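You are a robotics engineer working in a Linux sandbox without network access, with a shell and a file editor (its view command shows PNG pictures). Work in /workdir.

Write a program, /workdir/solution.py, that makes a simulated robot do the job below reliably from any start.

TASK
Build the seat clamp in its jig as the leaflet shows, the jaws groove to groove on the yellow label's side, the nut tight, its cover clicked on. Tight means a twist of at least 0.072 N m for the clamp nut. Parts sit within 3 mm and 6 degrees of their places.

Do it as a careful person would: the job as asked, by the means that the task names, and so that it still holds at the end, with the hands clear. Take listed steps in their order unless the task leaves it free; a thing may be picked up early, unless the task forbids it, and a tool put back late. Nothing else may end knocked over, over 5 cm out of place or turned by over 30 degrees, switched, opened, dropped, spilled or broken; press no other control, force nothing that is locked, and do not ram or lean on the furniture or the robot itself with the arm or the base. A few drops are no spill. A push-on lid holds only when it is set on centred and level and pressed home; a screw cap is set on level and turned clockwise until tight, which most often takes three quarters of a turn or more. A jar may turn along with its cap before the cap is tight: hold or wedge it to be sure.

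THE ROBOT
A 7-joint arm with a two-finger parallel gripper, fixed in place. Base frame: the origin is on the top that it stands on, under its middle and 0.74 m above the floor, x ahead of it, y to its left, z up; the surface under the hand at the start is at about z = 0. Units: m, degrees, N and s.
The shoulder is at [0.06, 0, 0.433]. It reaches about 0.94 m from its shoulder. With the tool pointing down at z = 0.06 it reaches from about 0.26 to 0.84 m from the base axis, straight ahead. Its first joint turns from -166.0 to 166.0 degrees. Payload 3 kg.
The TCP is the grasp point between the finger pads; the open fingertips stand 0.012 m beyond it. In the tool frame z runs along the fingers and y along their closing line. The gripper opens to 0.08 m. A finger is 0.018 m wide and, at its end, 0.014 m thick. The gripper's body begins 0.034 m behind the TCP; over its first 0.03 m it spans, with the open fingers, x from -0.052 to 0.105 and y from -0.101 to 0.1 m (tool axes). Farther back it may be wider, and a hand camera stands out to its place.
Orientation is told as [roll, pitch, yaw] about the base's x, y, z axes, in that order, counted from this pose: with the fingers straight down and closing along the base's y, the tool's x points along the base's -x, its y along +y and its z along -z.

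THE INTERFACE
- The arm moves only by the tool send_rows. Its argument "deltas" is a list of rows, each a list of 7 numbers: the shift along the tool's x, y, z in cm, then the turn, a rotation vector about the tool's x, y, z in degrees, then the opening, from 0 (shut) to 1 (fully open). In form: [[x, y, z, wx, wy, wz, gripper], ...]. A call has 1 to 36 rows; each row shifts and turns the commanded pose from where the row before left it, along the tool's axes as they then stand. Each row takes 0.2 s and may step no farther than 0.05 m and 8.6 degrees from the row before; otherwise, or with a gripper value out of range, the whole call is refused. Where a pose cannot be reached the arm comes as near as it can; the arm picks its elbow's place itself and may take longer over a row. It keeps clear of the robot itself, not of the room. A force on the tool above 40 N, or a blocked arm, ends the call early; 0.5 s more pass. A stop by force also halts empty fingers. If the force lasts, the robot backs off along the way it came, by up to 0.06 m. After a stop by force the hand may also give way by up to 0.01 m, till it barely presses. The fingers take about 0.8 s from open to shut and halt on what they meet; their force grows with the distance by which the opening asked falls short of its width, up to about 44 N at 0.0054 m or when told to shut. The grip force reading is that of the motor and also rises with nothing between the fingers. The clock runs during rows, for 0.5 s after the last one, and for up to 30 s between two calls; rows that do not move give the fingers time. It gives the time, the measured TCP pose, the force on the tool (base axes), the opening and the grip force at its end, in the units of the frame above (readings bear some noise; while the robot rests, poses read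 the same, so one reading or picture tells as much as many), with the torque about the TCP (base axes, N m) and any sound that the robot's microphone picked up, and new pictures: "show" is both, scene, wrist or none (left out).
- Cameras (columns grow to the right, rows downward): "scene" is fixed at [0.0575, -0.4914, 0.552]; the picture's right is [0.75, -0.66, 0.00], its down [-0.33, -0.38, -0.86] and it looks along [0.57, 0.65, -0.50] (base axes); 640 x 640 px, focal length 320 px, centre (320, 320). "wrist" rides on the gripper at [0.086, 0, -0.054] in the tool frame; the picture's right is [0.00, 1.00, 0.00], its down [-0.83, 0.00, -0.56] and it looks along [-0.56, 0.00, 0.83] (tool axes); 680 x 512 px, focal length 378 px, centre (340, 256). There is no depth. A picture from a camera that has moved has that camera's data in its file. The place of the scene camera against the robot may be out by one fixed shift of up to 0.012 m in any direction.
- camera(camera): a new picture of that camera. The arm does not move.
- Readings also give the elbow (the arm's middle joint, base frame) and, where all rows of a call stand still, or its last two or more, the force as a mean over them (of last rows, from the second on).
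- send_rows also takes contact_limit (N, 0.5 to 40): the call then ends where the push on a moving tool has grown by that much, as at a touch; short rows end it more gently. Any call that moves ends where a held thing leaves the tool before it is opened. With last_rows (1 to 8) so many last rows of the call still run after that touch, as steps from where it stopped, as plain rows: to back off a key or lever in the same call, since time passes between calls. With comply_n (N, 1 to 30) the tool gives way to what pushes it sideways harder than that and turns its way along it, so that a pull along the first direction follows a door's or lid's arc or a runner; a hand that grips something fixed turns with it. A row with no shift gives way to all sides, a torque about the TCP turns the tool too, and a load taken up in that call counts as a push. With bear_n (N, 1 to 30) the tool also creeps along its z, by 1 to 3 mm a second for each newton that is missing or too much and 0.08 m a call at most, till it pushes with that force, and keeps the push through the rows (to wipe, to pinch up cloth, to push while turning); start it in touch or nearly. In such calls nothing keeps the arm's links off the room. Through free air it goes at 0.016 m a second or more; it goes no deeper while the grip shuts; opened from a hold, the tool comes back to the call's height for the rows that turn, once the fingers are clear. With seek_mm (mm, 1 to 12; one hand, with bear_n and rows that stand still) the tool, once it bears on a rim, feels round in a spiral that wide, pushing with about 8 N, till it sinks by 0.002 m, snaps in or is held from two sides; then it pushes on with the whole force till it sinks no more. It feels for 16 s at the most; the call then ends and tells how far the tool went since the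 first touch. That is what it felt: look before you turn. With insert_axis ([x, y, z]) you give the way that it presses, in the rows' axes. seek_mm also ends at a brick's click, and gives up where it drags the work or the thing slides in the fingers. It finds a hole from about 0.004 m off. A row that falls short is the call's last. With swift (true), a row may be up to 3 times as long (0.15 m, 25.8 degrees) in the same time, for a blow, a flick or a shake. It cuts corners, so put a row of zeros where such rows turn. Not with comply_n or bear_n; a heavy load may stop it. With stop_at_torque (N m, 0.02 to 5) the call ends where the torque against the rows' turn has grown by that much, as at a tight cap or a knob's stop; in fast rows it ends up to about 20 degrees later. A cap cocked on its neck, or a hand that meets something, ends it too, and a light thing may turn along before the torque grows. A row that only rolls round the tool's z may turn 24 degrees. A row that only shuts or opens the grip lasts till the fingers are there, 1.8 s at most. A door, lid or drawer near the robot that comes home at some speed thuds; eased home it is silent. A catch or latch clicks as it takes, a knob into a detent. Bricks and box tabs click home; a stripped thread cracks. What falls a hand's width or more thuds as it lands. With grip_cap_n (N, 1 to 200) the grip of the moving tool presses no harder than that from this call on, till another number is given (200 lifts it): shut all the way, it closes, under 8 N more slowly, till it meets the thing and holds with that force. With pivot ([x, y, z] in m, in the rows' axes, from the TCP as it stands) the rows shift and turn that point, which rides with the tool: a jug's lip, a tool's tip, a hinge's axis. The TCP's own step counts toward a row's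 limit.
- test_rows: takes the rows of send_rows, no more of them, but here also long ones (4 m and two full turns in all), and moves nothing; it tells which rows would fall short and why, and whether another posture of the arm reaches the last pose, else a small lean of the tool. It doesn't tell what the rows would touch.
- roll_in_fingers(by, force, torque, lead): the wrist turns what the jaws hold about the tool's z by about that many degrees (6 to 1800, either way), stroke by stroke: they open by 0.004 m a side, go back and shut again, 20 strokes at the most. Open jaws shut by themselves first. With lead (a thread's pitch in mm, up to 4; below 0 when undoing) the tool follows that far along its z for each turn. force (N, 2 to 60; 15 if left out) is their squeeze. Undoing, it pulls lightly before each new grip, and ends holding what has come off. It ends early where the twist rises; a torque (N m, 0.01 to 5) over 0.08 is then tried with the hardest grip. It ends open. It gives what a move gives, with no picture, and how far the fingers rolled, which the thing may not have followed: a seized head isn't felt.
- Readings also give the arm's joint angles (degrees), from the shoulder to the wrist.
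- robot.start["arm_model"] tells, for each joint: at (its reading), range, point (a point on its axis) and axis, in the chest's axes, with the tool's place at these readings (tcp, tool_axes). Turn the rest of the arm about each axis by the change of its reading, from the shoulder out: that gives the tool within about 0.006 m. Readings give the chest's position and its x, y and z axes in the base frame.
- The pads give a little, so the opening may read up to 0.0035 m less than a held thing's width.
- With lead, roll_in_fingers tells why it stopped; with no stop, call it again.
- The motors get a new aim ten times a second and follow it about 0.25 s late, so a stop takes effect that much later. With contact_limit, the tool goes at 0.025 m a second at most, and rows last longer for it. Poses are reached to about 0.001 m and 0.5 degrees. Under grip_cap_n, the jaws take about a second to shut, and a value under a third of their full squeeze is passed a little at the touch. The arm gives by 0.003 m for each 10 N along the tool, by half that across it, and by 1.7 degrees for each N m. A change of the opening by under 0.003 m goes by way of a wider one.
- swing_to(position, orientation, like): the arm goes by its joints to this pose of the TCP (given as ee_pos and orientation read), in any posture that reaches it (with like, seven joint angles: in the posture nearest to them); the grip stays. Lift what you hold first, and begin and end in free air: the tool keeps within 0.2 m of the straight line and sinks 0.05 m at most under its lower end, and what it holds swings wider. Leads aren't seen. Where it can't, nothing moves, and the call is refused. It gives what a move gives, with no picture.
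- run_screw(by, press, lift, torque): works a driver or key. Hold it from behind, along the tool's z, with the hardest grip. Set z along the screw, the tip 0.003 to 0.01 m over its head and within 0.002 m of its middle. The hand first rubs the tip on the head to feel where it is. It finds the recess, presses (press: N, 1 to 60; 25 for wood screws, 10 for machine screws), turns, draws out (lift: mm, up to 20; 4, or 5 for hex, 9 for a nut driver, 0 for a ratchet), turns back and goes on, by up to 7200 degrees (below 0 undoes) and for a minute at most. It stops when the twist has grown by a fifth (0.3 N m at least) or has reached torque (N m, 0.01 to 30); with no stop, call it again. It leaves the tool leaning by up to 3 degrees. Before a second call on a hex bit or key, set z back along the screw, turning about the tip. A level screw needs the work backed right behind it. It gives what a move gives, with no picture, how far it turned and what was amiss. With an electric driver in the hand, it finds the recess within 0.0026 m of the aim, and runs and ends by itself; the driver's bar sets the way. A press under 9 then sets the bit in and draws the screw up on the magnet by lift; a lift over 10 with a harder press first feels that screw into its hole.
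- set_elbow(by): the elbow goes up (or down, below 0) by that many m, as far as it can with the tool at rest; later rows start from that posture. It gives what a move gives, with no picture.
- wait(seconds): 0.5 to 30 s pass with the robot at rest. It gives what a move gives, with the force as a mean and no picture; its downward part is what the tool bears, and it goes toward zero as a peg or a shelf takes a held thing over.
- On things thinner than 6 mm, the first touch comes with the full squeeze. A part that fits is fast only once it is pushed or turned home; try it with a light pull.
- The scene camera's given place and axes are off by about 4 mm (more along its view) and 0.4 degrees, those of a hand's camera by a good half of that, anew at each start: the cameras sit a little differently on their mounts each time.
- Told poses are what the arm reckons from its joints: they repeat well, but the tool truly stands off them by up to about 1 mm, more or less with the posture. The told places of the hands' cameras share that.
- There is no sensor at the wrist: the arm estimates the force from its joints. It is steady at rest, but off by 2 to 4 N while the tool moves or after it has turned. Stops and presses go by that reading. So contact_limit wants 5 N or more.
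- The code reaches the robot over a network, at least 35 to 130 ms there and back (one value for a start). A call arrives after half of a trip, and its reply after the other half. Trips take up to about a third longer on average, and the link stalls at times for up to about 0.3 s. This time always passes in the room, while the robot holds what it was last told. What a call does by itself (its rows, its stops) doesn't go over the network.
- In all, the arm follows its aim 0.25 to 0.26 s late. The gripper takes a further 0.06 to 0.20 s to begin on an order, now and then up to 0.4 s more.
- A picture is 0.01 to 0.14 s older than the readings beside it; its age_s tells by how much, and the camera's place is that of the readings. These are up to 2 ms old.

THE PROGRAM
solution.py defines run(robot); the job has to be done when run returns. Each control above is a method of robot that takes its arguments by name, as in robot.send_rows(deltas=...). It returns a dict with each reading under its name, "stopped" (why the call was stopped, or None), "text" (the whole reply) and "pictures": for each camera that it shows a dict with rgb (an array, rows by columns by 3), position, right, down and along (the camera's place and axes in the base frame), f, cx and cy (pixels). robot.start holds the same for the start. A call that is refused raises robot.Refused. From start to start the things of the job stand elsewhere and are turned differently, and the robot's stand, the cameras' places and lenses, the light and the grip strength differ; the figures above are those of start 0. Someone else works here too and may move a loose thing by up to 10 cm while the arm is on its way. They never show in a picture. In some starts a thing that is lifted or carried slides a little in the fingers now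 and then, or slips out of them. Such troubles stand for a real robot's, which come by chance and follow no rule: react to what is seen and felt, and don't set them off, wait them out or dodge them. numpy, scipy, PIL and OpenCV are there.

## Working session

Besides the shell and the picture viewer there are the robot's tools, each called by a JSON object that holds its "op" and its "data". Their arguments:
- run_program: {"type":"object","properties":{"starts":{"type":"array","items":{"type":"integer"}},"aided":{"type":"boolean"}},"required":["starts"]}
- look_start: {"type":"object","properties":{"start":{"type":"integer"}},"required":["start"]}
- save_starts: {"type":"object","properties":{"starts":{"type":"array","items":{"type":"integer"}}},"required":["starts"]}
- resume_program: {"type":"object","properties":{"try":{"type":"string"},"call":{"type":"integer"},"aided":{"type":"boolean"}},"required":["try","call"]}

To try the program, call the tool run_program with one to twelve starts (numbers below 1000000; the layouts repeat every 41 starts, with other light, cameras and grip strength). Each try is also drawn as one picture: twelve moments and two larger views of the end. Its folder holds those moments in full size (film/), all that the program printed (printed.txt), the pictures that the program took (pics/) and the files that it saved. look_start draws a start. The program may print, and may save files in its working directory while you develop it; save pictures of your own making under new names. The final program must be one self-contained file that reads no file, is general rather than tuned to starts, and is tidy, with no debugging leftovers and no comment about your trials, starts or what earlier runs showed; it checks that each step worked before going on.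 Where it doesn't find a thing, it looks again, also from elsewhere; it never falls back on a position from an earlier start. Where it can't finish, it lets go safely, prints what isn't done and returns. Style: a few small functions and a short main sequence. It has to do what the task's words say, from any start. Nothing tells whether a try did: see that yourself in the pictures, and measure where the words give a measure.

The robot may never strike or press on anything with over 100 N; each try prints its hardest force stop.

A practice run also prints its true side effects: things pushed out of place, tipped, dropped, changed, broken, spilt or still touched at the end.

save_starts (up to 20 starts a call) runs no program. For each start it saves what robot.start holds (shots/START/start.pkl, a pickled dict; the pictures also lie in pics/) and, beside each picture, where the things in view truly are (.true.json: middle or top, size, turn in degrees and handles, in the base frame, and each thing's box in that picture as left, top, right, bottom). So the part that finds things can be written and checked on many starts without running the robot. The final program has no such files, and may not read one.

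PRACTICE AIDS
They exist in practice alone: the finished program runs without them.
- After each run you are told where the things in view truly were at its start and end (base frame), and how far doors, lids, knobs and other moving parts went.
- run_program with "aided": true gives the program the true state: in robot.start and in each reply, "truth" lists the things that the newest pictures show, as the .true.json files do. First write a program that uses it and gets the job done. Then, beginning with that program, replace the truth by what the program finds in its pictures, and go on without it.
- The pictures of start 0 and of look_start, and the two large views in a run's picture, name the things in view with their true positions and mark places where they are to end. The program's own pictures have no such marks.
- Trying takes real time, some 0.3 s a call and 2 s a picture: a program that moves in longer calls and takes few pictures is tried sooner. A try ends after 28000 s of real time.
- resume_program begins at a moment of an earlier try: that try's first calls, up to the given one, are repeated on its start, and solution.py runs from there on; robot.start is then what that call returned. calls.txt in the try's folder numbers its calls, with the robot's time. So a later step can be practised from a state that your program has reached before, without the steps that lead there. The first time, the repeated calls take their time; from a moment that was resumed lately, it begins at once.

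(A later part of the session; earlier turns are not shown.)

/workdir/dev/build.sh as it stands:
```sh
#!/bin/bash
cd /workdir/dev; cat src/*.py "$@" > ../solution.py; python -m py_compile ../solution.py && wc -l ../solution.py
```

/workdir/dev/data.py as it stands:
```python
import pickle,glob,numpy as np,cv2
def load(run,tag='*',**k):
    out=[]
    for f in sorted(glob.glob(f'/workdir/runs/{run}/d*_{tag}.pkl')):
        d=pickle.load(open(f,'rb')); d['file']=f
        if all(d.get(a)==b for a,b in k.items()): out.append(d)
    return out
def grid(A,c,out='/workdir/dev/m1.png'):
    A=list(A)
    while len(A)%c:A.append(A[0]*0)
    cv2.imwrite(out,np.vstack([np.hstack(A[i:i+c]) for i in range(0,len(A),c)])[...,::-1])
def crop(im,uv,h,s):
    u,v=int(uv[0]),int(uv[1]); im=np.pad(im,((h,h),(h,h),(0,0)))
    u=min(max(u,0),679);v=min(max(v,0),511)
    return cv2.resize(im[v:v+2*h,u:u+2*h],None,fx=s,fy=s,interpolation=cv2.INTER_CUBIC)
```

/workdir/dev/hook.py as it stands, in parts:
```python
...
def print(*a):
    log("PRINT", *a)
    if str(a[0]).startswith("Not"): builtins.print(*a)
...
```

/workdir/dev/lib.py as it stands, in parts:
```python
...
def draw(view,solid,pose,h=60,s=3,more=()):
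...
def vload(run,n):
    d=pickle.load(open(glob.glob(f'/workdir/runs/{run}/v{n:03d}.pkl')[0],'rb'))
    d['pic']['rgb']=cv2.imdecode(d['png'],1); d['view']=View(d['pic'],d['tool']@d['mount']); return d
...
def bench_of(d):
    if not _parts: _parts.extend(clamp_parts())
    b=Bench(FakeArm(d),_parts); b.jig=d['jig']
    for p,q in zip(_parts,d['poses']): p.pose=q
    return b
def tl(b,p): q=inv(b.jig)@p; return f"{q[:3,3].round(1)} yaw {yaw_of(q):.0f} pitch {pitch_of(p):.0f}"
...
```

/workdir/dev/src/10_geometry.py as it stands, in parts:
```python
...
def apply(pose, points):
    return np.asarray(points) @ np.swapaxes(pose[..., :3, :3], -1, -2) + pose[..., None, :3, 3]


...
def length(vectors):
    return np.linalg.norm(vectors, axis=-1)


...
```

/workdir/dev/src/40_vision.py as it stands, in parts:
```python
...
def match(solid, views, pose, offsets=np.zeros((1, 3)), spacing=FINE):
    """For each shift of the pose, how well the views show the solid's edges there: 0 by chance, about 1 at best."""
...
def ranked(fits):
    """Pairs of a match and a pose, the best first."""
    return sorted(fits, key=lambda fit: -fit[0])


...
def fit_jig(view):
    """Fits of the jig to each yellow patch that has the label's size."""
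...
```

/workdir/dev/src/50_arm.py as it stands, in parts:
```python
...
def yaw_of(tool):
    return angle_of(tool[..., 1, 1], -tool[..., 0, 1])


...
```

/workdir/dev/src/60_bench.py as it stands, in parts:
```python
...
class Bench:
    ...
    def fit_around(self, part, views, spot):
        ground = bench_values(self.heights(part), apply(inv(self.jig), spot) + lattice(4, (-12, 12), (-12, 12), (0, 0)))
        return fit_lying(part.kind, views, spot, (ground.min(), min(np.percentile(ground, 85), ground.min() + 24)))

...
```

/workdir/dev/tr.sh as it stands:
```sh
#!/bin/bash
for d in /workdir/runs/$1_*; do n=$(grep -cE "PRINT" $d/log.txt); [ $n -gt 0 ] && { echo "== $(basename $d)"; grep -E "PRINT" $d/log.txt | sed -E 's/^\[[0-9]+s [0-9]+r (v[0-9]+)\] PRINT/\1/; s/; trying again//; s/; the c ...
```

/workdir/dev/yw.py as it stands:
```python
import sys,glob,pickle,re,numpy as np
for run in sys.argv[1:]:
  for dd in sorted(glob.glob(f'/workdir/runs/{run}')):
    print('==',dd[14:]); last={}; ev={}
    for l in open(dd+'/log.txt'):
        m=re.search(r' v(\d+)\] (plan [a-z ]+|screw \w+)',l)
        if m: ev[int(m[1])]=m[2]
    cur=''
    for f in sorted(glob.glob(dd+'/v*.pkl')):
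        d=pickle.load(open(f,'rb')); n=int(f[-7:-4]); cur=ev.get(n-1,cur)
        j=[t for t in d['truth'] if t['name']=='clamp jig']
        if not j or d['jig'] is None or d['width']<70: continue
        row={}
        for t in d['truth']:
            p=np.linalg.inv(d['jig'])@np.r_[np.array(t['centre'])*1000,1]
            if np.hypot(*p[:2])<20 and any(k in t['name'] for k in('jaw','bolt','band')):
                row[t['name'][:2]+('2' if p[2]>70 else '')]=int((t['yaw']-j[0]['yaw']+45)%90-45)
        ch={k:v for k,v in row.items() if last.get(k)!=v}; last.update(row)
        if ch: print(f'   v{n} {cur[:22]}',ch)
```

```bash
cd /workdir/dev; ./tr.sh 025; grep -hE "unreach|seek|STOP" ../runs/025_*/log.txt | grep -v "twist\|stroke" | cut -c1-250 | head -20; grep -h STOP ../runs/025_start19/log.txt | cut -c1-250; python yw.py '025_*' | grep -E "==|screw|cover"; sed -n 1,5p ../runs/025_start19/printed.txt
```

```text
== 025_start27
  1 v44 band: its place in the fingers is unclear
[119s 190r v17] seek sank 9.2
[133s 215r v17] seek sank 10.2
[648s 981r v79] STOP the twist at the wrist rose to the torque asked for [ -0.3   0.1 102.5] yaw 66 pitch 0 [38.1, 33.6, -14.9, 131.3, 28.0, 17.7, 68.1] 332.0
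== 025_start14
   v77 screw False {'sq': -4, 'bl': -1, 'si': -1, 'po': -1, 'si2': -2, 'bl2': -2}
   v81 screw True {'bl': -2, 'si': -2, 'bl2': -3}
   v93 plan cover w  {'sq': -3, 'bl': 0, 'si': 0, 'po': 1, 'si2': -1, 'bl2': -1}
== 025_start19
   v76 screw False {'sq': -3, 'bl': -3, 'si': 0, 'po': -1, 'si2': -2, 'bl2': -2}
   v78 screw False {'bl': -2}
   v80 screw True {'sq': -4, 'bl': -3, 'si': -1, 'bl2': -3}
== 025_start21
   v76 screw False {'sq': -4, 'bl': -1, 'si': -1, 'po': -2, 'si2': -2, 'bl2': -3}
   v80 screw True {'sq': -2, 'bl': 1, 'si': 1, 'po': 1, 'si2': 1, 'bl2': 0}
   v87 plan cover w  {'sq': -1, 'bl': 2, 'si': 2, 'po': 2, 'si2': 2}
== 025_start25
   v77 screw False {'sq': -2, 'bl': -2, 'si': -1, 'si2': -1, 'bl2': -1}
   v79 screw False {'sq': -4, 'bl': -3, 'si': -3, 'si2': -3, 'bl2': -3}
   v81 screw True {'bl': -4, 'po': -1, 'si2': -4, 'bl2': -4}
   v88 plan cover w  {'sq': -3, 'bl': -2, 'si': -2, 'po': 1, 'si2': -2, 'bl2': -2}
== 025_start26
   v80 screw False {'sq': -4, 'bl': -4, 'si': -2, 'po': -1, 'si2': -2, 'bl2': -2}
   v82 screw False {'bl': -3, 'si2': -3, 'bl2': -3}
   v84 screw False {'bl': -4, 'si2': -4, 'bl2': -4}
   v86 screw True {'sq': -5}
   v93 plan cover w  {'sq': -2, 'bl': -2, 'si': 0, 'po': 1, 'si2': -1, 'bl2': -2}
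== 025_start27
   v80 screw False {'sq': -4, 'bl': -4, 'si': -2, 'po': -2, 'si2': -2, 'bl2': -2}
   v82 screw False {'si': -1, 'po': -1, 'si2': -1, 'bl2': -1}
   v84 screw True {'sq': -3, 'bl': -3, 'si': 0, 'po': 1, 'si2': 0, 'bl2': 0}
   v91 plan cover w  {'si': -1}
== 025_start38
   v81 screw False {'sq': -3, 'bl': -4, 'si': -2, 'si2': -1, 'bl2': -1}
   v83 screw False {'sq': -4, 'bl': -5}
   v85 screw True {'sq': -5, 'si': -3}
   v92 plan cover w  {'sq': -3, 'bl': -4, 'si': -1, 'po': 1, 'si2': 0, 'bl2': 0}
== 025_start4
   v77 screw False {'sq': -4, 'bl': -3, 'si': -3, 'po': -1, 'si2': -3, 'bl2': -3}
   v79 screw False {'si': -2, 'po': 0, 'si2': -2, 'bl2': -2}
   v81 screw True {'sq': -2, 'bl': -1, 'si': -1, 'po': 2, 'si2': -1, 'bl2': -1}
   v88 plan cover w  {'sq': -3, 'po': 1}
```

```bash
cd /workdir/dev; cp -r src src_025; cat > nt.py <<'E'
import sys,glob,pickle
for dd in sorted(glob.glob(f'/workdir/runs/{sys.argv[1]}')):
    o=[];by=None
    for f in sorted(glob.glob(dd+'/v*.pkl'))[-16:]:
        T={t['name']:t for t in pickle.load(open(f,'rb'))['truth']}
        if 'clamp nut' in T and 'square bolt' in T: 
            x=(int((T['clamp nut']['yaw']-T['square bolt']['yaw']+180)%360-180),T['clamp nut']['centre'][2])
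            if not o or o[-1]!=x:o.append(x)
    print(dd[14:],o[-4:])
E
python nt.py '025_*'; ./build.sh hook.py drop.py
```

```text
025_start14 [(-57, 0.094), (-79, 0.092)]
025_start19 [(121, 0.097), (-60, 0.094), (-79, 0.092)]
025_start21 [(-59, 0.1), (124, 0.097), (-56, 0.094), (-78, 0.092)]
025_start25 [(122, 0.097), (-56, 0.094), (-84, 0.092), (-83, 0.092)]
025_start26 [(-57, 0.094), (-74, 0.092), (-78, 0.092), (-79, 0.092)]
025_start27 [(-60, 0.1), (124, 0.097), (-56, 0.094), (-75, 0.092)]
025_start38 [(123, 0.097), (-56, 0.094), (-77, 0.092), (-78, 0.092)]
025_start4 [(-60, 0.1), (124, 0.097), (-56, 0.094), (-82, 0.092)]
1251 ../solution.py
```

{"op": "run_program", "data": {"starts": [9,10,11,13,15,16], "aided": true}}

```text
start 9: the program ran to its end; ended at 955 s after 570 calls; force stops 0; side effects: none; picture: runs/026_start9/film.png
truly, at the start (base frame, m): square bolt middle [0.65, -0.165, 0.049], turned -180.0 degrees; washer middle [0.62, 0.005, 0.025], turned 180.0 degrees; black jaw middle [0.69, 0.007, 0.028], turned 180.0 degrees; silver jaw middle [0.69, -0.073, 0.028], turned 0.0 degrees; post band middle [0.595, 0.079, 0.012], turned -179.0 degrees; silver jaw middle [0.31, -0.073, 0.028], turned 180.0 degrees; black jaw middle [0.31, 0.007, 0.028], turned 0.0 degrees; washer middle [0.38, 0.005, 0.025], turned 180.0 degrees; clamp nut middle [0.38, -0.075, 0.028], turned 180.0 degrees; nut cover middle [0.402, 0.084, 0.007], turned 70.0 degrees; clamp jig middle [0.5, -0.075, 0.033], turned 180.0 degrees; clamp work board middle [0.5, -0.105, 0.015], turned 180.0 degrees
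truly, at the end (base frame, m): square bolt middle [0.5, -0.065, 0.061], turned 180.0 degrees; silver jaw middle [0.5, -0.063, 0.047], turned 2.0 degrees; post band middle [0.5, -0.081, 0.061], turned 180.0 degrees; silver jaw middle [0.501, -0.063, 0.075], turned 179.0 degrees; black jaw middle [0.385, -0.062, 0.026], turned 53.0 degrees; washer middle [0.38, 0.005, 0.025], turned 180.0 degrees; clamp nut middle [0.379, -0.076, 0.028], turned -175.0 degrees; nut cover middle [0.402, 0.084, 0.007], turned 70.0 degrees; clamp jig middle [0.5, -0.075, 0.033], turned -180.0 degrees; clamp work board middle [0.5, -0.105, 0.015], turned 180.0 degrees
Not installed upper black jaw the upper black jaw would not go into its place
Not done: upper black jaw, upper washer, nut, cover (the upper black jaw would not go into its place)

start 10: the program ran to its end; ended at 728 s after 479 calls; force stops 0; side effects: none; picture: runs/026_start10/film.png
truly, at the start (base frame, m): square bolt middle [0.682, 0.237, 0.049], turned -135.0 degrees; washer middle [0.541, 0.336, 0.025], turned -135.0 degrees; black jaw middle [0.589, 0.387, 0.028], turned -135.0 degrees; silver jaw middle [0.646, 0.33, 0.028], turned 45.0 degrees; post band middle [0.77, 0.244, 0.024], turned -76.0 degrees; silver jaw middle [0.377, 0.061, 0.028], turned -135.0 degrees; black jaw middle [0.32, 0.118, 0.028], turned 45.0 degrees; washer middle [0.371, 0.166, 0.025], turned -135.0 degrees; clamp nut middle [0.428, 0.11, 0.028], turned -135.0 degrees; nut cover middle [0.25, 0.092, 0.019], turned -73.0 degrees
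truly, at the end (base frame, m): square bolt middle [0.506, 0.202, 0.061], turned -135.0 degrees; black jaw middle [0.504, 0.203, 0.04], turned -132.0 degrees; silver jaw middle [0.504, 0.203, 0.047], turned 47.0 degrees; post band middle [0.488, 0.31, 0.023], turned -128.0 degrees; silver jaw middle [0.377, 0.061, 0.028], turned -135.0 degrees; black jaw middle [0.32, 0.118, 0.028], turned 45.0 degrees; washer middle [0.371, 0.166, 0.025], turned -135.0 degrees; clamp nut middle [0.428, 0.11, 0.028], turned -135.0 degrees; nut cover middle [0.25, 0.092, 0.019], turned -73.0 degrees; clamp jig middle [0.513, 0.194, 0.033], turned -135.0 degrees; clamp work board middle [0.534, 0.173, 0.015], turned -135.0 degrees
Not installed band the band would not go into its place
Not done: band, upper silver jaw, upper black jaw, upper washer, nut, cover (the band would not go into its place)

start 11: the program ran to its end; ended at 1292 s after 751 calls; force stops 0; side effects: none; picture: runs/026_start11/film.png
truly, at the start (base frame, m): square bolt middle [0.647, 0.343, 0.049], turned -135.0 degrees; washer middle [0.506, 0.442, 0.025], turned -135.0 degrees; black jaw middle [0.554, 0.493, 0.028], turned -135.0 degrees; silver jaw middle [0.61, 0.436, 0.028], turned 45.0 degrees; post band middle [0.504, 0.143, 0.024], turned -33.0 degrees; silver jaw middle [0.342, 0.168, 0.028], turned -135.0 degrees; black jaw middle [0.285, 0.224, 0.028], turned 45.0 degrees; washer middle [0.336, 0.272, 0.025], turned -135.0 degrees; clamp nut middle [0.392, 0.216, 0.028], turned -135.0 degrees; nut cover middle [0.629, 0.216, 0.019], turned -176.0 degrees; clamp leaflet middle [0.693, 0.085, 0.133], turned -135.0 degrees
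truly, at the end (base frame, m): silver jaw middle [0.469, 0.309, 0.047], turned 47.0 degrees; post band middle [0.481, 0.297, 0.061], turned -136.0 degrees; silver jaw middle [0.469, 0.31, 0.075], turned -135.0 degrees; black jaw middle [0.468, 0.309, 0.083], turned 45.0 degrees; washer middle [0.47, 0.307, 0.087], turned 9.0 degrees; clamp nut middle [0.395, 0.231, 0.019], turned 120.0 degrees; nut cover middle [0.629, 0.216, 0.019], turned -176.0 degrees; clamp jig middle [0.477, 0.3, 0.033], turned -135.0 degrees; clamp work board middle [0.499, 0.279, 0.015], turned -135.0 degrees
Not installed nut the nut is nowhere in sight
Not done: nut, cover (the nut is nowhere in sight)

start 13: the program ran to its end; ended at 924 s after 577 calls; force stops 0; side effects: none; picture: runs/026_start13/film.png
truly, at the start (base frame, m): square bolt middle [0.682, 0.166, 0.049], turned -135.0 degrees; washer middle [0.541, 0.265, 0.025], turned -135.0 degrees; black jaw middle [0.589, 0.316, 0.028], turned -135.0 degrees; silver jaw middle [0.646, 0.259, 0.028], turned 45.0 degrees; post band middle [0.52, 0.023, 0.024], turned 134.0 degrees; silver jaw middle [0.377, -0.009, 0.028], turned -135.0 degrees; black jaw middle [0.32, 0.047, 0.028], turned 45.0 degrees; washer middle [0.371, 0.095, 0.025], turned -135.0 degrees; clamp nut middle [0.428, 0.039, 0.028], turned -135.0 degrees; nut cover middle [0.371, -0.091, 0.019], turned -136.0 degrees
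truly, at the end (base frame, m): silver jaw middle [0.504, 0.133, 0.047], turned 42.0 degrees; post band middle [0.517, 0.12, 0.061], turned 45.0 degrees; silver jaw middle [0.504, 0.133, 0.075], turned -135.0 degrees; black jaw middle [0.488, 0.099, 0.038], turned -10.0 degrees; washer middle [0.371, 0.095, 0.025], turned -135.0 degrees; clamp nut middle [0.428, 0.039, 0.028], turned -135.0 degrees; nut cover middle [0.371, -0.091, 0.019], turned -136.0 degrees; clamp jig middle [0.513, 0.124, 0.033], turned -135.0 degrees; clamp work board middle [0.534, 0.102, 0.015], turned -135.0 degrees
Not installed upper black jaw the upper black jaw would not go into its place
Not done: upper black jaw, upper washer, nut, cover (the upper black jaw would not go into its place)

start 15: the program ran to its end; ended at 700 s after 464 calls; force stops 14, the hardest at 44 N; side effects: none; picture: runs/026_start15/film.png
truly, at the start (base frame, m): square bolt middle [0.682, 0.237, 0.049], turned -135.0 degrees; washer middle [0.541, 0.336, 0.025], turned -135.0 degrees; black jaw middle [0.589, 0.387, 0.028], turned -135.0 degrees; silver jaw middle [0.646, 0.33, 0.028], turned 45.0 degrees; post band middle [0.549, 0.459, 0.012], turned -9.0 degrees; silver jaw middle [0.377, 0.062, 0.028], turned -135.0 degrees; black jaw middle [0.32, 0.118, 0.028], turned 45.0 degrees; washer middle [0.371, 0.166, 0.025], turned -135.0 degrees; clamp nut middle [0.428, 0.11, 0.028], turned -135.0 degrees; nut cover middle [0.336, 0.318, 0.007], turned 2.0 degrees; clamp jig middle [0.513, 0.194, 0.033], turned -135.0 degrees
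truly, at the end (base frame, m): square bolt middle [0.682, 0.237, 0.049], turned -135.0 degrees; washer middle [0.541, 0.336, 0.025], turned -135.0 degrees; silver jaw middle [0.646, 0.33, 0.028], turned 45.0 degrees; silver jaw middle [0.377, 0.062, 0.028], turned -135.0 degrees; black jaw middle [0.32, 0.118, 0.028], turned 45.0 degrees; washer middle [0.371, 0.166, 0.025], turned -135.0 degrees; clamp nut middle [0.428, 0.11, 0.028], turned -135.0 degrees; nut cover middle [0.336, 0.318, 0.007], turned 2.0 degrees; clamp jig middle [0.513, 0.194, 0.033], turned -135.0 degrees; clamp work board middle [0.534, 0.173, 0.015], turned -135.0 degrees; clamp leaflet middle [0.837, 0.054, 0.133], turned -135.0 degrees
Not installed bolt the bolt would not go into its place
Not done: bolt, lower washer, lower black jaw, lower silver jaw, band, upper silver jaw, upper black jaw, upper washer, nut, cover (the bolt would not go into its place)

start 16: the program ran to its end; ended at 1023 s after 609 calls; force stops 0; side effects: none; picture: runs/026_start16/film.png
truly, at the start (base frame, m): square bolt middle [0.718, 0.272, 0.049], turned -135.0 degrees; washer middle [0.576, 0.371, 0.025], turned -135.0 degrees; black jaw middle [0.624, 0.422, 0.028], turned -135.0 degrees; silver jaw middle [0.681, 0.365, 0.028], turned 45.0 degrees; post band middle [0.667, 0.192, 0.024], turned 111.0 degrees; silver jaw middle [0.412, 0.097, 0.028], turned -135.0 degrees; black jaw middle [0.356, 0.153, 0.028], turned 45.0 degrees; washer middle [0.407, 0.201, 0.025], turned -135.0 degrees; clamp nut middle [0.463, 0.145, 0.028], turned -135.0 degrees; nut cover middle [0.537, 0.027, 0.019], turned -167.0 degrees; clamp jig middle [0.548, 0.23, 0.033], turned -135.0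 degrees; clamp work board middle [0.569, 0.208, 0.015], turned -135.0 degrees
truly, at the end (base frame, m): square bolt middle [0.541, 0.237, 0.061], turned -135.0 degrees; black jaw middle [0.54, 0.239, 0.04], turned -134.0 degrees; silver jaw middle [0.54, 0.239, 0.047], turned 47.0 degrees; post band middle [0.553, 0.226, 0.061], turned -134.0 degrees; silver jaw middle [0.539, 0.239, 0.075], turned -134.0 degrees; black jaw middle [0.54, 0.239, 0.083], turned 45.0 degrees; washer middle [0.54, 0.237, 0.087], turned -155.0 degrees; nut cover middle [0.541, 0.238, 0.103], turned 80.0 degrees; clamp jig middle [0.548, 0.23, 0.033], turned -135.0 degrees; clamp work board middle [0.569, 0.208, 0.015], turned -135.0 degrees; clamp leaflet middle [0.781, 0.03, 0.133], turned -133.0 degrees
Not done: cover (the cover did not click)
```

```bash
cd /workdir/dev; grep -c DROPPED ../runs/026_*/log.txt; ./tr.sh 026 14; for s in 9 10 11 13 15; do echo "=== $s"; n=$(grep -n DROPPED ../runs/026_start$s/log.txt | tail -1 | cut -d: -f1); tail -n +${n:-1} ../runs/026_start$s/log.txt | sed -E 's/^\[[0-9]+s [0-9]+r /[/' | cut -c1-200 | head -9; done
```

```text
../runs/026_start10/log.txt:4
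../runs/026_start11/log.txt:7
../runs/026_start13/log.txt:4
../runs/026_start15/log.txt:0
../runs/026_start16/log.txt:6
../runs/026_start9/log.txt:5
== 026_start10
  1 v22 lower washer: dropped
  6 v29 lower washer: no grasp reaches it
  1 v49 lower black jaw: dropped
  1 v59 lower silver jaw: dropped
  1 v74 band: dropped
 12 v84 band: no grasp reaches it
  1 v106 Not installed band the band would not go into its place
  1 v113 Not done: band, upper silver jaw, upper black jaw, upper washer, nut, cover (the band would not g
== 026_start11
  1 v16 bolt: dropped
  1 v38 lower black jaw: dropped
  1 v53 lower silver jaw: dropped
  1 v68 band: dropped
  1 v83 upper silver jaw: dropped
  1 v111 upper washer: dropped
  1 v130 nut: dropped
  1 v174 Not installed nut the nut is nowhere in sight
  1 v181 Not done: nut, cover (the nut is nowhere in sight)
== 026_start13
  1 v29 lower black jaw: dropped
  1 v50 lower silver jaw: dropped
  1 v68 band: dropped
  1 v76 band: it has moved
  1 v93 upper black jaw: dropped
 13 v100 upper black jaw: no grasp reaches it
  1 v124 Not installed upper black jaw the upper black jaw would not go into its place
  1 v131 Not done: upper black jaw, upper washer, nut, cover (the upper black jaw would not go into its pl
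== 026_start15
  1 v23 bolt: stopped in row 4: the force on the tool passed its limit at 40 N (the readings are from afte
  1 v33 bolt: stopped in row 7: the force on the tool passed its limit at 40 N (the readings are from afte
  3 v41 bolt: stopped in row 12: the force on the tool passed its limit at 40 N (the readings are from aft
  3 v67 bolt: stopped in row 11: the force on the tool passed its limit at 40 N (the readings are from aft
  1 v92 bolt: stopped in row 7: the force on the tool passed its limit at 44 N (the readings are from afte
  5 v100 bolt: stopped in row 12: the force on the tool passed its limit at 40 N (the readings are from af
  1 v132 Not installed bolt the bolt would not go into its place
  1 v139 Not done: bolt, lower washer, lower black jaw, lower silver jaw, band, upper silver jaw, upper bl
== 026_start16
  1 v15 bolt: dropped
  1 v37 lower black jaw: dropped
  1 v47 lower silver jaw: dropped
  1 v62 band: dropped
  1 v77 upper silver jaw: dropped
  1 v116 cover: dropped
  1 v128 Not done: cover (the cover did not click)
== 026_start9
  1 v29 lower black jaw: dropped
  1 v44 lower silver jaw: dropped
  1 v65 band: dropped
  1 v75 upper silver jaw: dropped
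  1 v90 upper black jaw: dropped
 13 v99 upper black jaw: no grasp reaches it
  1 v123 Not installed upper black jaw the upper black jaw would not go into its place
  1 v130 Not done: upper black jaw, upper washer, nut, cover (the upper black jaw would not go into its pl
=== 9
[v90] DROPPED [ 14.8 -11.4 139.1] yaw 180 pitch 10
[v90] PRINT upper black jaw: dropped; trying again
[v92] reject upper black jaw [0.09, 0.04]
[v92] reject upper black jaw [0.09, 0.08, 0.07, 0.07]
[v95] survey 3
[v97] reject upper black jaw [0.16, 0.16, 0.14, 0.13]
[v99] accept upper black jaw [0.45, 0.44, 0.36, 0.17] [116.7  -3.6  26.4] misfit [ 56.5 121.8 -60.9  68.6] ERR [0.  0.3 0.6] tilt 60/58 tyaw -127
[v99] PRINT upper black jaw: no grasp reaches it; trying again
[v101] accept upper black jaw [0.54, 0.43] [116.6  -3.6  26.4] misfit [ 56.5 121.8 -61.3  68.6] ERR [-0.1  0.4  0.6] tilt 60/58 tyaw -127
=== 10
[v74] DROPPED [-163.7  127.2  140.5] yaw 139 pitch 0
[v74] PRINT band: dropped; trying again
[v76] reject band [0.03, 0.0]
[v76] reject band [0.05, 0.04, 0.04, 0.04]
[v79] survey 3
[v81] accept band [0.53, 0.49, 0.48, 0.25] [-126.1  144.2   22.8] misfit [-38.6 -59.7  74.6  59.9] ERR [-0.3  0.2 -0.4] tilt 90/90 tyaw 163
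[v81] plan band w 54.4 69.4 cost 1.0 [-140.5  150.6   25.8] yaw 90 pitch -0 -> [-65.2 -93.   26. ] yaw -77 pitch -0 False
[v82] lower 0.5 err [ 0.6 -0.1] z 26.3  
[v82] picked 53.4 28.7 [-0.4 -0.  -0.4]
=== 11
[v130] DROPPED [ 51.7   5.1 140. ] yaw 132 pitch 0
[v130] PRINT nut: dropped; trying again
[v132] reject nut [0.21, 0.11]
[v132] reject nut [0.21, 0.16, 0.16, 0.15]
[v135] survey 3
[v137] reject nut [0.17, 0.11, 0.07, 0.07]
[v139] reject nut [0.19, 0.13, 0.09, 0.09]
[v141] reject nut [0.11, 0.1, 0.08, 0.08]
[v143] reject nut [0.33, 0.33, 0.32, 0.32]
=== 13
[v93] DROPPED [ 19.   -6.8 139.3] yaw 90 pitch 10
[v93] PRINT upper black jaw: dropped; trying again
[v95] reject upper black jaw [0.08, 0.06]
[v95] reject upper black jaw [0.1, 0.08, 0.08, 0.08]
[v98] survey 3
[v100] accept upper black jaw [0.37, 0.34, 0.33, 0.33] [36.5 10.8 37.5] misfit [45.4  0.   0.1 56.1] ERR [ 0.4 -0.3 -0.8] tilt 180/180 tyaw 125
[v100] PRINT upper black jaw: no grasp reaches it; trying again
[v102] accept upper black jaw [0.43, 0.33] [36.5 10.9 37.5] misfit [45.4  1.1  1.  55.4] ERR [ 0.4 -0.3 -0.7] tilt 179/180 tyaw 125
[v102] PRINT upper black jaw: no grasp reaches it; trying again
=== 15
[v5] cal [ 85.2   0.5 -52.2] [463.6 244.1  -1.7] 45.06
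[v8] survey 3
[v10] accept band [0.59, 0.59, 0.21, 0.2] [200.2  82.7  10.7] misfit [-50.7   3.5  -2.3 -54.2] ERR [ 0.4  0.5 -2. ] tilt 4/5 tyaw -54
[v12] accept cover [0.5, 0.5, 0.44, 0.44] [-37.2 143.2   5.6] misfit [-91.1  -0.3   0.7  -0. ] ERR [ 0.6  0.7 -3.1] tilt 1/0 tyaw -43
[v14] reject bolt [0.03, 0.02]
[v14] reject bolt [0.09, 0.08, 0.07, 0.05]
[v17] survey 3
[v21] survey 4
[v23] reject bolt [0.23, 0.2, 0.18, 0.15]
```

```bash
cd /workdir/dev; cat > j1.py <<'E'
from lib import *
d=vload('026_start15',1); v=d['view']; fits=ranked(fit_jig(v))
for s,p in fits: print(round(s,2),p[:3,3],yaw_of(p))
grid([draw(v,JigMarks,fits[0][1],110,2,[(JigMarks,fits[1][1])]),cv2.resize(v.rgb[::-1,::-1],(440,440))],2)
for dd in sorted(glob.glob('/workdir/runs/02[256]_*')):
    f=ranked(fit_jig(vload(dd[14:],1)['view'])); print(dd[14:],[round(float(s),2) for s,p in f],end='; ')
E
OMP_NUM_THREADS=1 python j1.py
```

```text
Traceback (most recent call last):
  File "/workdir/dev/j1.py", line 1, in <module>
    from lib import *
  File "/workdir/dev/lib.py", line 3, in <module>
    for f in sorted(glob.glob('/workdir/dev/src/*.py')): exec(compile(open(f).read(),f,'exec'))
                                                         ~~~~^^^^^^^^^^^^^^^^^^^^^^^^^^^^^^^^^^
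  File "/workdir/dev/src/10_geometry.py", line 14, in <module>
    from scipy.optimize import least_squares
  File "scipy/linalg/_cythonized_array_utils.pyx", line 11, in init scipy.linalg._cythonized_array_utils
  File "/workdir/dev/nt.py", line 2, in <module>
    for dd in sorted(glob.glob(f'/workdir/runs/{sys.argv[1]}')):
                                                ~~~~~~~~^^^
IndexError: list index out of range
```

View /workdir/dev/m1.png

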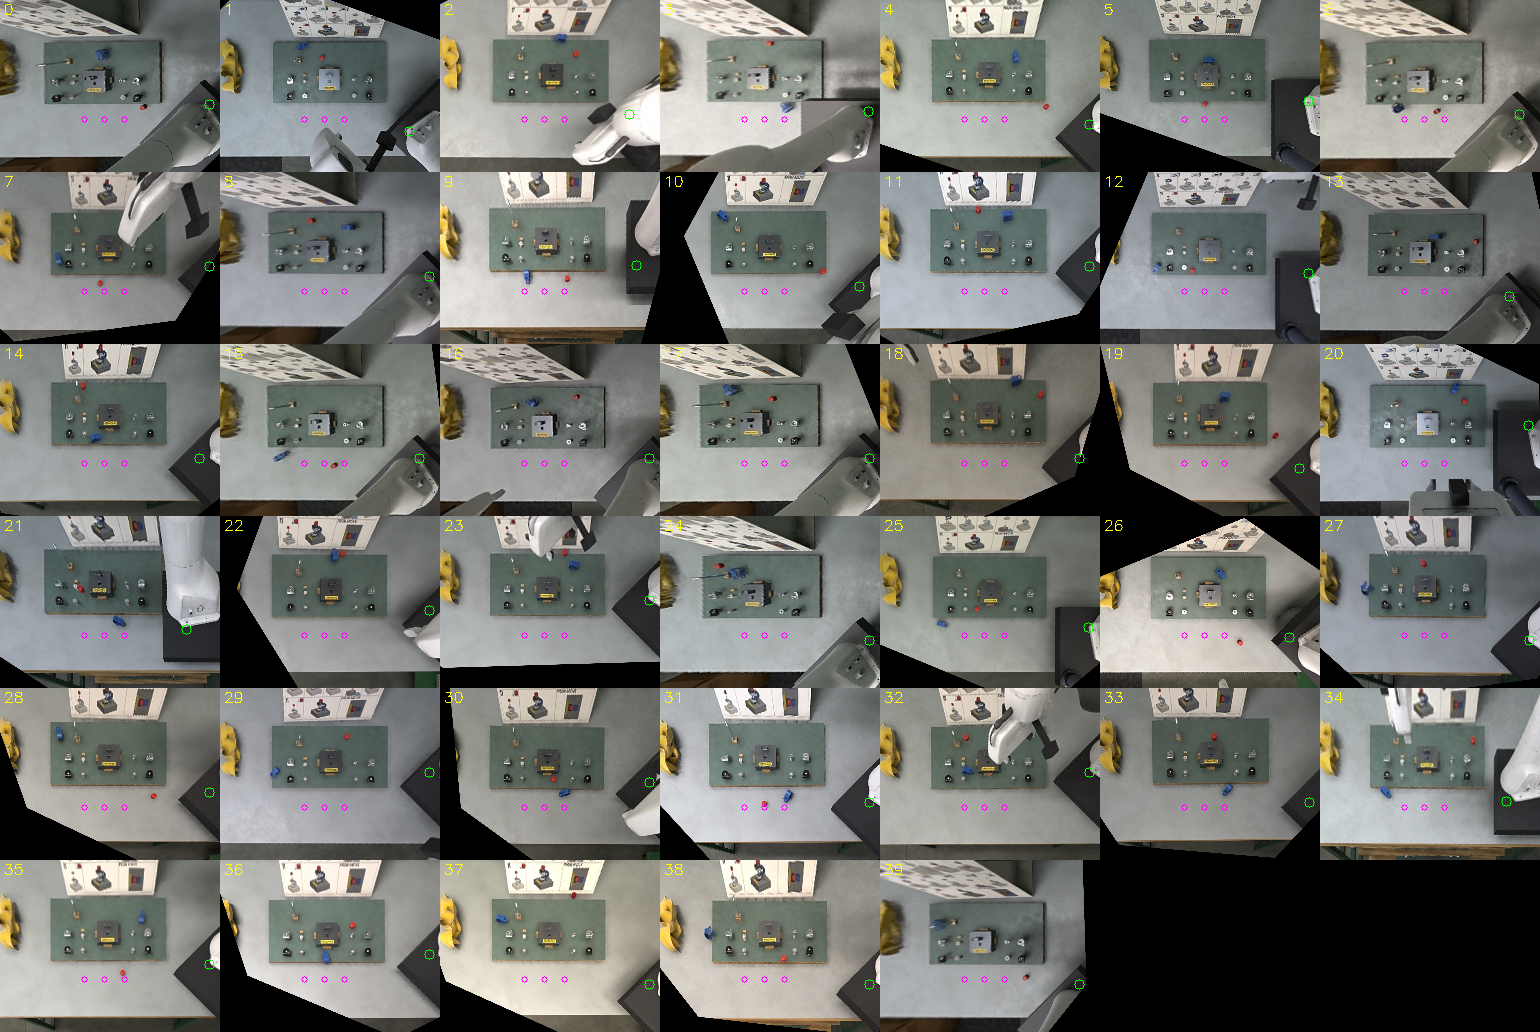

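```bash
cd /workdir/dev; mv nt.py nutyaw.py; rm -rf __pycache__; OMP_NUM_THREADS=1 python j1.py 2>&1 | tail -8
```

```text
0.41 [452.91 244.89  12.15] 45.125746861165524
0.39 [501.97 202.79   4.59] -134.78384953973563
022_start14 []; 022_start17 [0.57, 0.37]; 022_start19 [0.65, 0.31, 0.25, 0.19]; 022_start2 [0.47, 0.42]; 022_start20 [0.6, 0.32, 0.21, 0.18]; 022_start27 [0.53, 0.26]; 022_start37 [0.56, 0.3]; 022_start38 [0.57, 0.31, 0.22, 0.2]; 022_start4 []; 022_start6 [0.61, 0.31, 0.25, 0.19]; 022_start7 [0.6, 0.28, 0.13, 0.13]; 022_start8 [0.61, 0.24]; 025_start14 []; 025_start19 [0.63, 0.31, 0.25, 0.2]; 025_start21 [0.65, 0.37]; 025_start25 []; 025_start26 [0.58, 0.36, 0.27, 0.21]; 025_start27 [0.53, 0.27]; 025_start38 [0.57, 0.31, 0.21, 0.19]; 025_start4 []; 026_start10 [0.41, 0.41]; 026_start11 []; 026_start13 [0.49, 0.41]; 026_start15 [0.41, 0.39]; 026_start16 [0.58, 0.28]; 026_start9 [0.63, 0.31]; 
```

View /workdir/dev/m1.png

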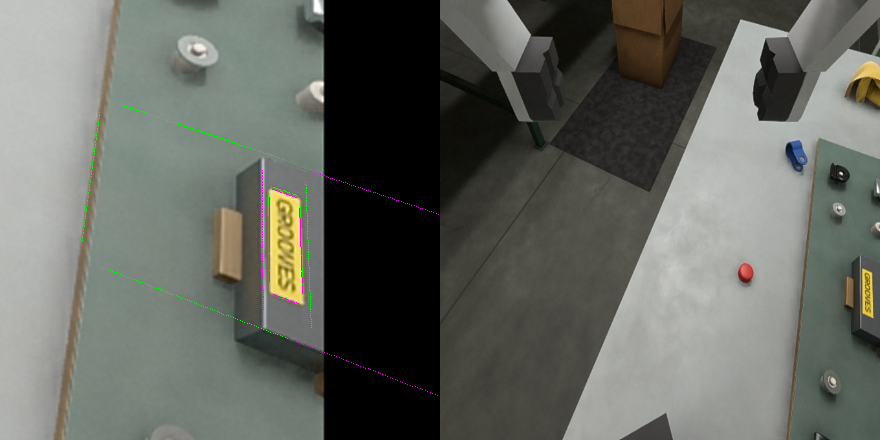

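```bash
cd /workdir/dev; L() { sed -E 's/^\[[0-9]+s [0-9]+r /[/' | cut -c1-190; }; grep -E " v(8[2-6])\]" ../runs/026_start10/log.txt | L; grep -E " v(29|39|41)\]" ../runs/026_start10/log.txt | L; grep -E "LOST|v14[0-9]\]" ../runs/026_start11/log.txt | L | uniq -f1 | head -6; grep -hE "accept bolt|plan bolt" ../runs/026_start{11,16}/log.txt | L;  cat > j2.py <<'E'
from lib import *
for r in ('026_start15','026_start10','026_start13','026_start9','025_start21','025_start27','022_start2'):
    ds=[vload(r,n) for n in (2,3,4,5,6)]
    for d in ds: d['view'].camera=d['tool']@ds[-1]['mount']
    print(r,[round(match(JigMarks,[d['view']],ds[-1]['jig'])[0].item(),2) for d in ds[:4]])
E
OMP_NUM_THREADS=1 python j2.py
```

```text
[v82] lower 0.5 err [ 0.6 -0.1] z 26.3  
[v82] picked 53.4 28.7 [-0.4 -0.  -0.4]
[v82] lower -0.7 err [-0.1 -0.4] z 26.3  
[v84] accept band [0.58, 0.55] [-80.7 -89.2  22.5] misfit [-38.9  69.4  69.2 -68.7] ERR [-0.8 -0.1 -0.5] tilt 90/90 tyaw 7
[v84] PRINT band: no grasp reaches it; trying again
[v86] accept band [0.64, 0.59] [-80.8 -89.   22.4] misfit [-39.   69.5  69.1 -68.9] ERR [-0.9  0.  -0.6] tilt 90/90 tyaw 7
[v86] PRINT band: no grasp reaches it; trying again
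[v29] accept lower washer [0.6, 0.59, 0.55, 0.54] [-64.8 -29.   13.7] misfit [-21.7  -0.   -0.    0. ] ERR [-0.  -0.7  0.5] tilt 0/180 tyaw -178
[v29] PRINT lower washer: no grasp reaches it; trying again
[v39] accept lower washer [0.59, 0.55] [-64.9 -28.9  13.3] misfit [-22.1  -1.8   0.8   0. ] ERR [-0.1 -0.6  0.2] tilt 2/180 tyaw -178
[v39] PRINT lower washer: no grasp reaches it; trying again
[v41] accept lower washer [0.58, 0.55] [-64.8 -29.1  13.9] misfit [-21.5  -2.    0.3   0. ] ERR [ 0.  -0.8  0.8] tilt 2/180 tyaw -178
[v41] plan lower washer w 22.0 37.0 cost 1.4 [-69.7 -32.9  23.6] yaw -140 pitch -1 -> [ 0.   6.5 44.9] yaw 90 pitch 0 True
[v141] reject nut [0.11, 0.1, 0.08, 0.08]
[v143] reject nut [0.33, 0.33, 0.32, 0.32]
[v147] survey 4
[v149] reject nut [0.11, 0.08, 0.08, 0.08]
[v175]    LOST? clamp nut [107.5   1.3  19.1] 109
[v15] accept bolt [0.42, 0.25] [-150.3   99.9   48.9] misfit [-12.3  -0.    0.7   0.4] ERR [-0.2  0.1 -0.3] tilt 1/0 tyaw 0
[v15] plan bolt w 8.0 23.0 cost 0.0 [-150.1   99.9   65.9] yaw 90 pitch 0 -> [ 0.   0.  78.2] yaw 90 pitch 0 True
[v23] accept bolt [0.4, 0.39, 0.35, 0.34] [-14.8   9.9  70.9] misfit [9.7 0.3 0.3 0.1] ERR [-0.6  0.4 -0.3] tilt 0/0 tyaw 0
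[v23] plan bolt w 8.0 23.0 cost 0.0 [-14.8   9.8  87.9] yaw 90 pitch -0 -> [ 0.   0.  78.2] yaw 90 pitch 0 True
[v28] accept bolt [0.42, 0.24] [-0.7 -0.5 60.7] misfit [-0.5  0.1  0.6  0.3] ERR [-0.6  0.5 -0.4] tilt 1/0 tyaw 0
[v14] accept bolt [0.35, 0.17] [-150.1  100.6   48. ] misfit [-13.2   0.    0.4   1. ] ERR [ 0.4 -0.4 -0.8] tilt 0/0 tyaw -0
[v14] plan bolt w 8.0 23.0 cost 0.0 [-150.   100.6   65. ] yaw 91 pitch -0 -> [-0.   0.  78.2] yaw 90 pitch 0 True
[v22] accept bolt [0.32, 0.32, 0.28, 0.27] [-60.3  40.2  48.3] misfit [-12.9   0.1   0.3   0.1] ERR [ 0.5 -0.5 -0.5] tilt 0/0 tyaw -0
[v22] plan bolt w 8.0 23.0 cost 0.0 [-60.2  40.1  65.3] yaw 90 pitch -0 -> [-0.   0.  78.2] yaw 90 pitch 0 True
[v27] accept bolt [0.39, 0.21] [-0.5 -0.  60.1] misfit [-1.1  0.1  0.2  0.6] ERR [ 0.3 -0.1 -0.7] tilt 0/0 tyaw -0
026_start15 [0.34, 0.26, 0.29, 0.34]
026_start10 [0.61, 0.56, 0.68, 0.56]
026_start13 [0.74, 0.53, 0.65, 0.63]
026_start9 [0.68, 0.56, 0.63, 0.66]
025_start21 [0.73, 0.51, 0.61, 0.57]
025_start27 [0.63, 0.52, 0.65, 0.59]
022_start2 [0.73, 0.58, 0.59, 0.65]
```

```bash
cd /workdir/dev; cat > g6.py <<'E'
from lib import *
run,n,k,name=sys.argv[1],int(sys.argv[2]),int(sys.argv[3]),sys.argv[4]
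a,c=vload(run,n-1),vload(run,n); b=bench_of(c); part=b.parts[k]; views=[a['view'],c['view']]
t=min([t for t in c['truth']+a['truth'] if t['name']==name],key=lambda t:length(np.array(t['centre'][:2])*1000-c['tool'][:2,3])); spot=np.array(t['centre'])*1000; print(tl(b,a['tool']),tl(b,c['tool']),apply(inv(b.jig),spot),t['tilt'])
t0=time.time(); fits=ranked(b.fit_around(part,views,spot*(1,1,0))); print(time.time()-t0)
for s,p in fits[:6]: print(round(s,2),apply(p,part.kind.solid.middle)[0]-spot,np.degrees(np.arccos(p[2,2].clip(-1,1))).round())
grid([draw(v,part.kind.solid,fits[0][1],50,3) for v in views],2)
E
OMP_NUM_THREADS=1 python g6.py 026_start11 143 8 'clamp nut'; grep -E "reject nut" ../runs/026_start11/log.txt | sed -E 's/^\[[0-9]+s [0-9]+r /[/; s/reject nut//; s/,.*//' | tr '\n' ' '
```

```text
[105.2   1.6 123.9] yaw 180 pitch 0 [105.4   1.7 124.2] yaw 120 pitch -0 [[107.54   1.26  19.08]] 109
2.778982400894165
0.33 [-0.14 -0.25  0.6 ] 109.0
0.33 [-0.17 -0.31  0.5 ] 110.0
0.32 [-0.25  0.06  0.35] 105.0
0.32 [-0.32 -0.02  0.43] 105.0
0.11 [-0.38  1.56  1.33] 0.0
0.1 [-0.13  1.62  1.03] 0.0
[v132]  [0.21 [v132]  [0.21 [v137]  [0.17 [v139]  [0.19 [v141]  [0.11 [v143]  [0.33 [v149]  [0.11 [v151]  [0.11 [v156]  [0.18 [v158]  [0.19 [v160]  [0.25 [v162]  [0.17 [v168]  [0.19 [v170]  [0.21 [v172]  [0.15 [v174]  [0.18 
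```

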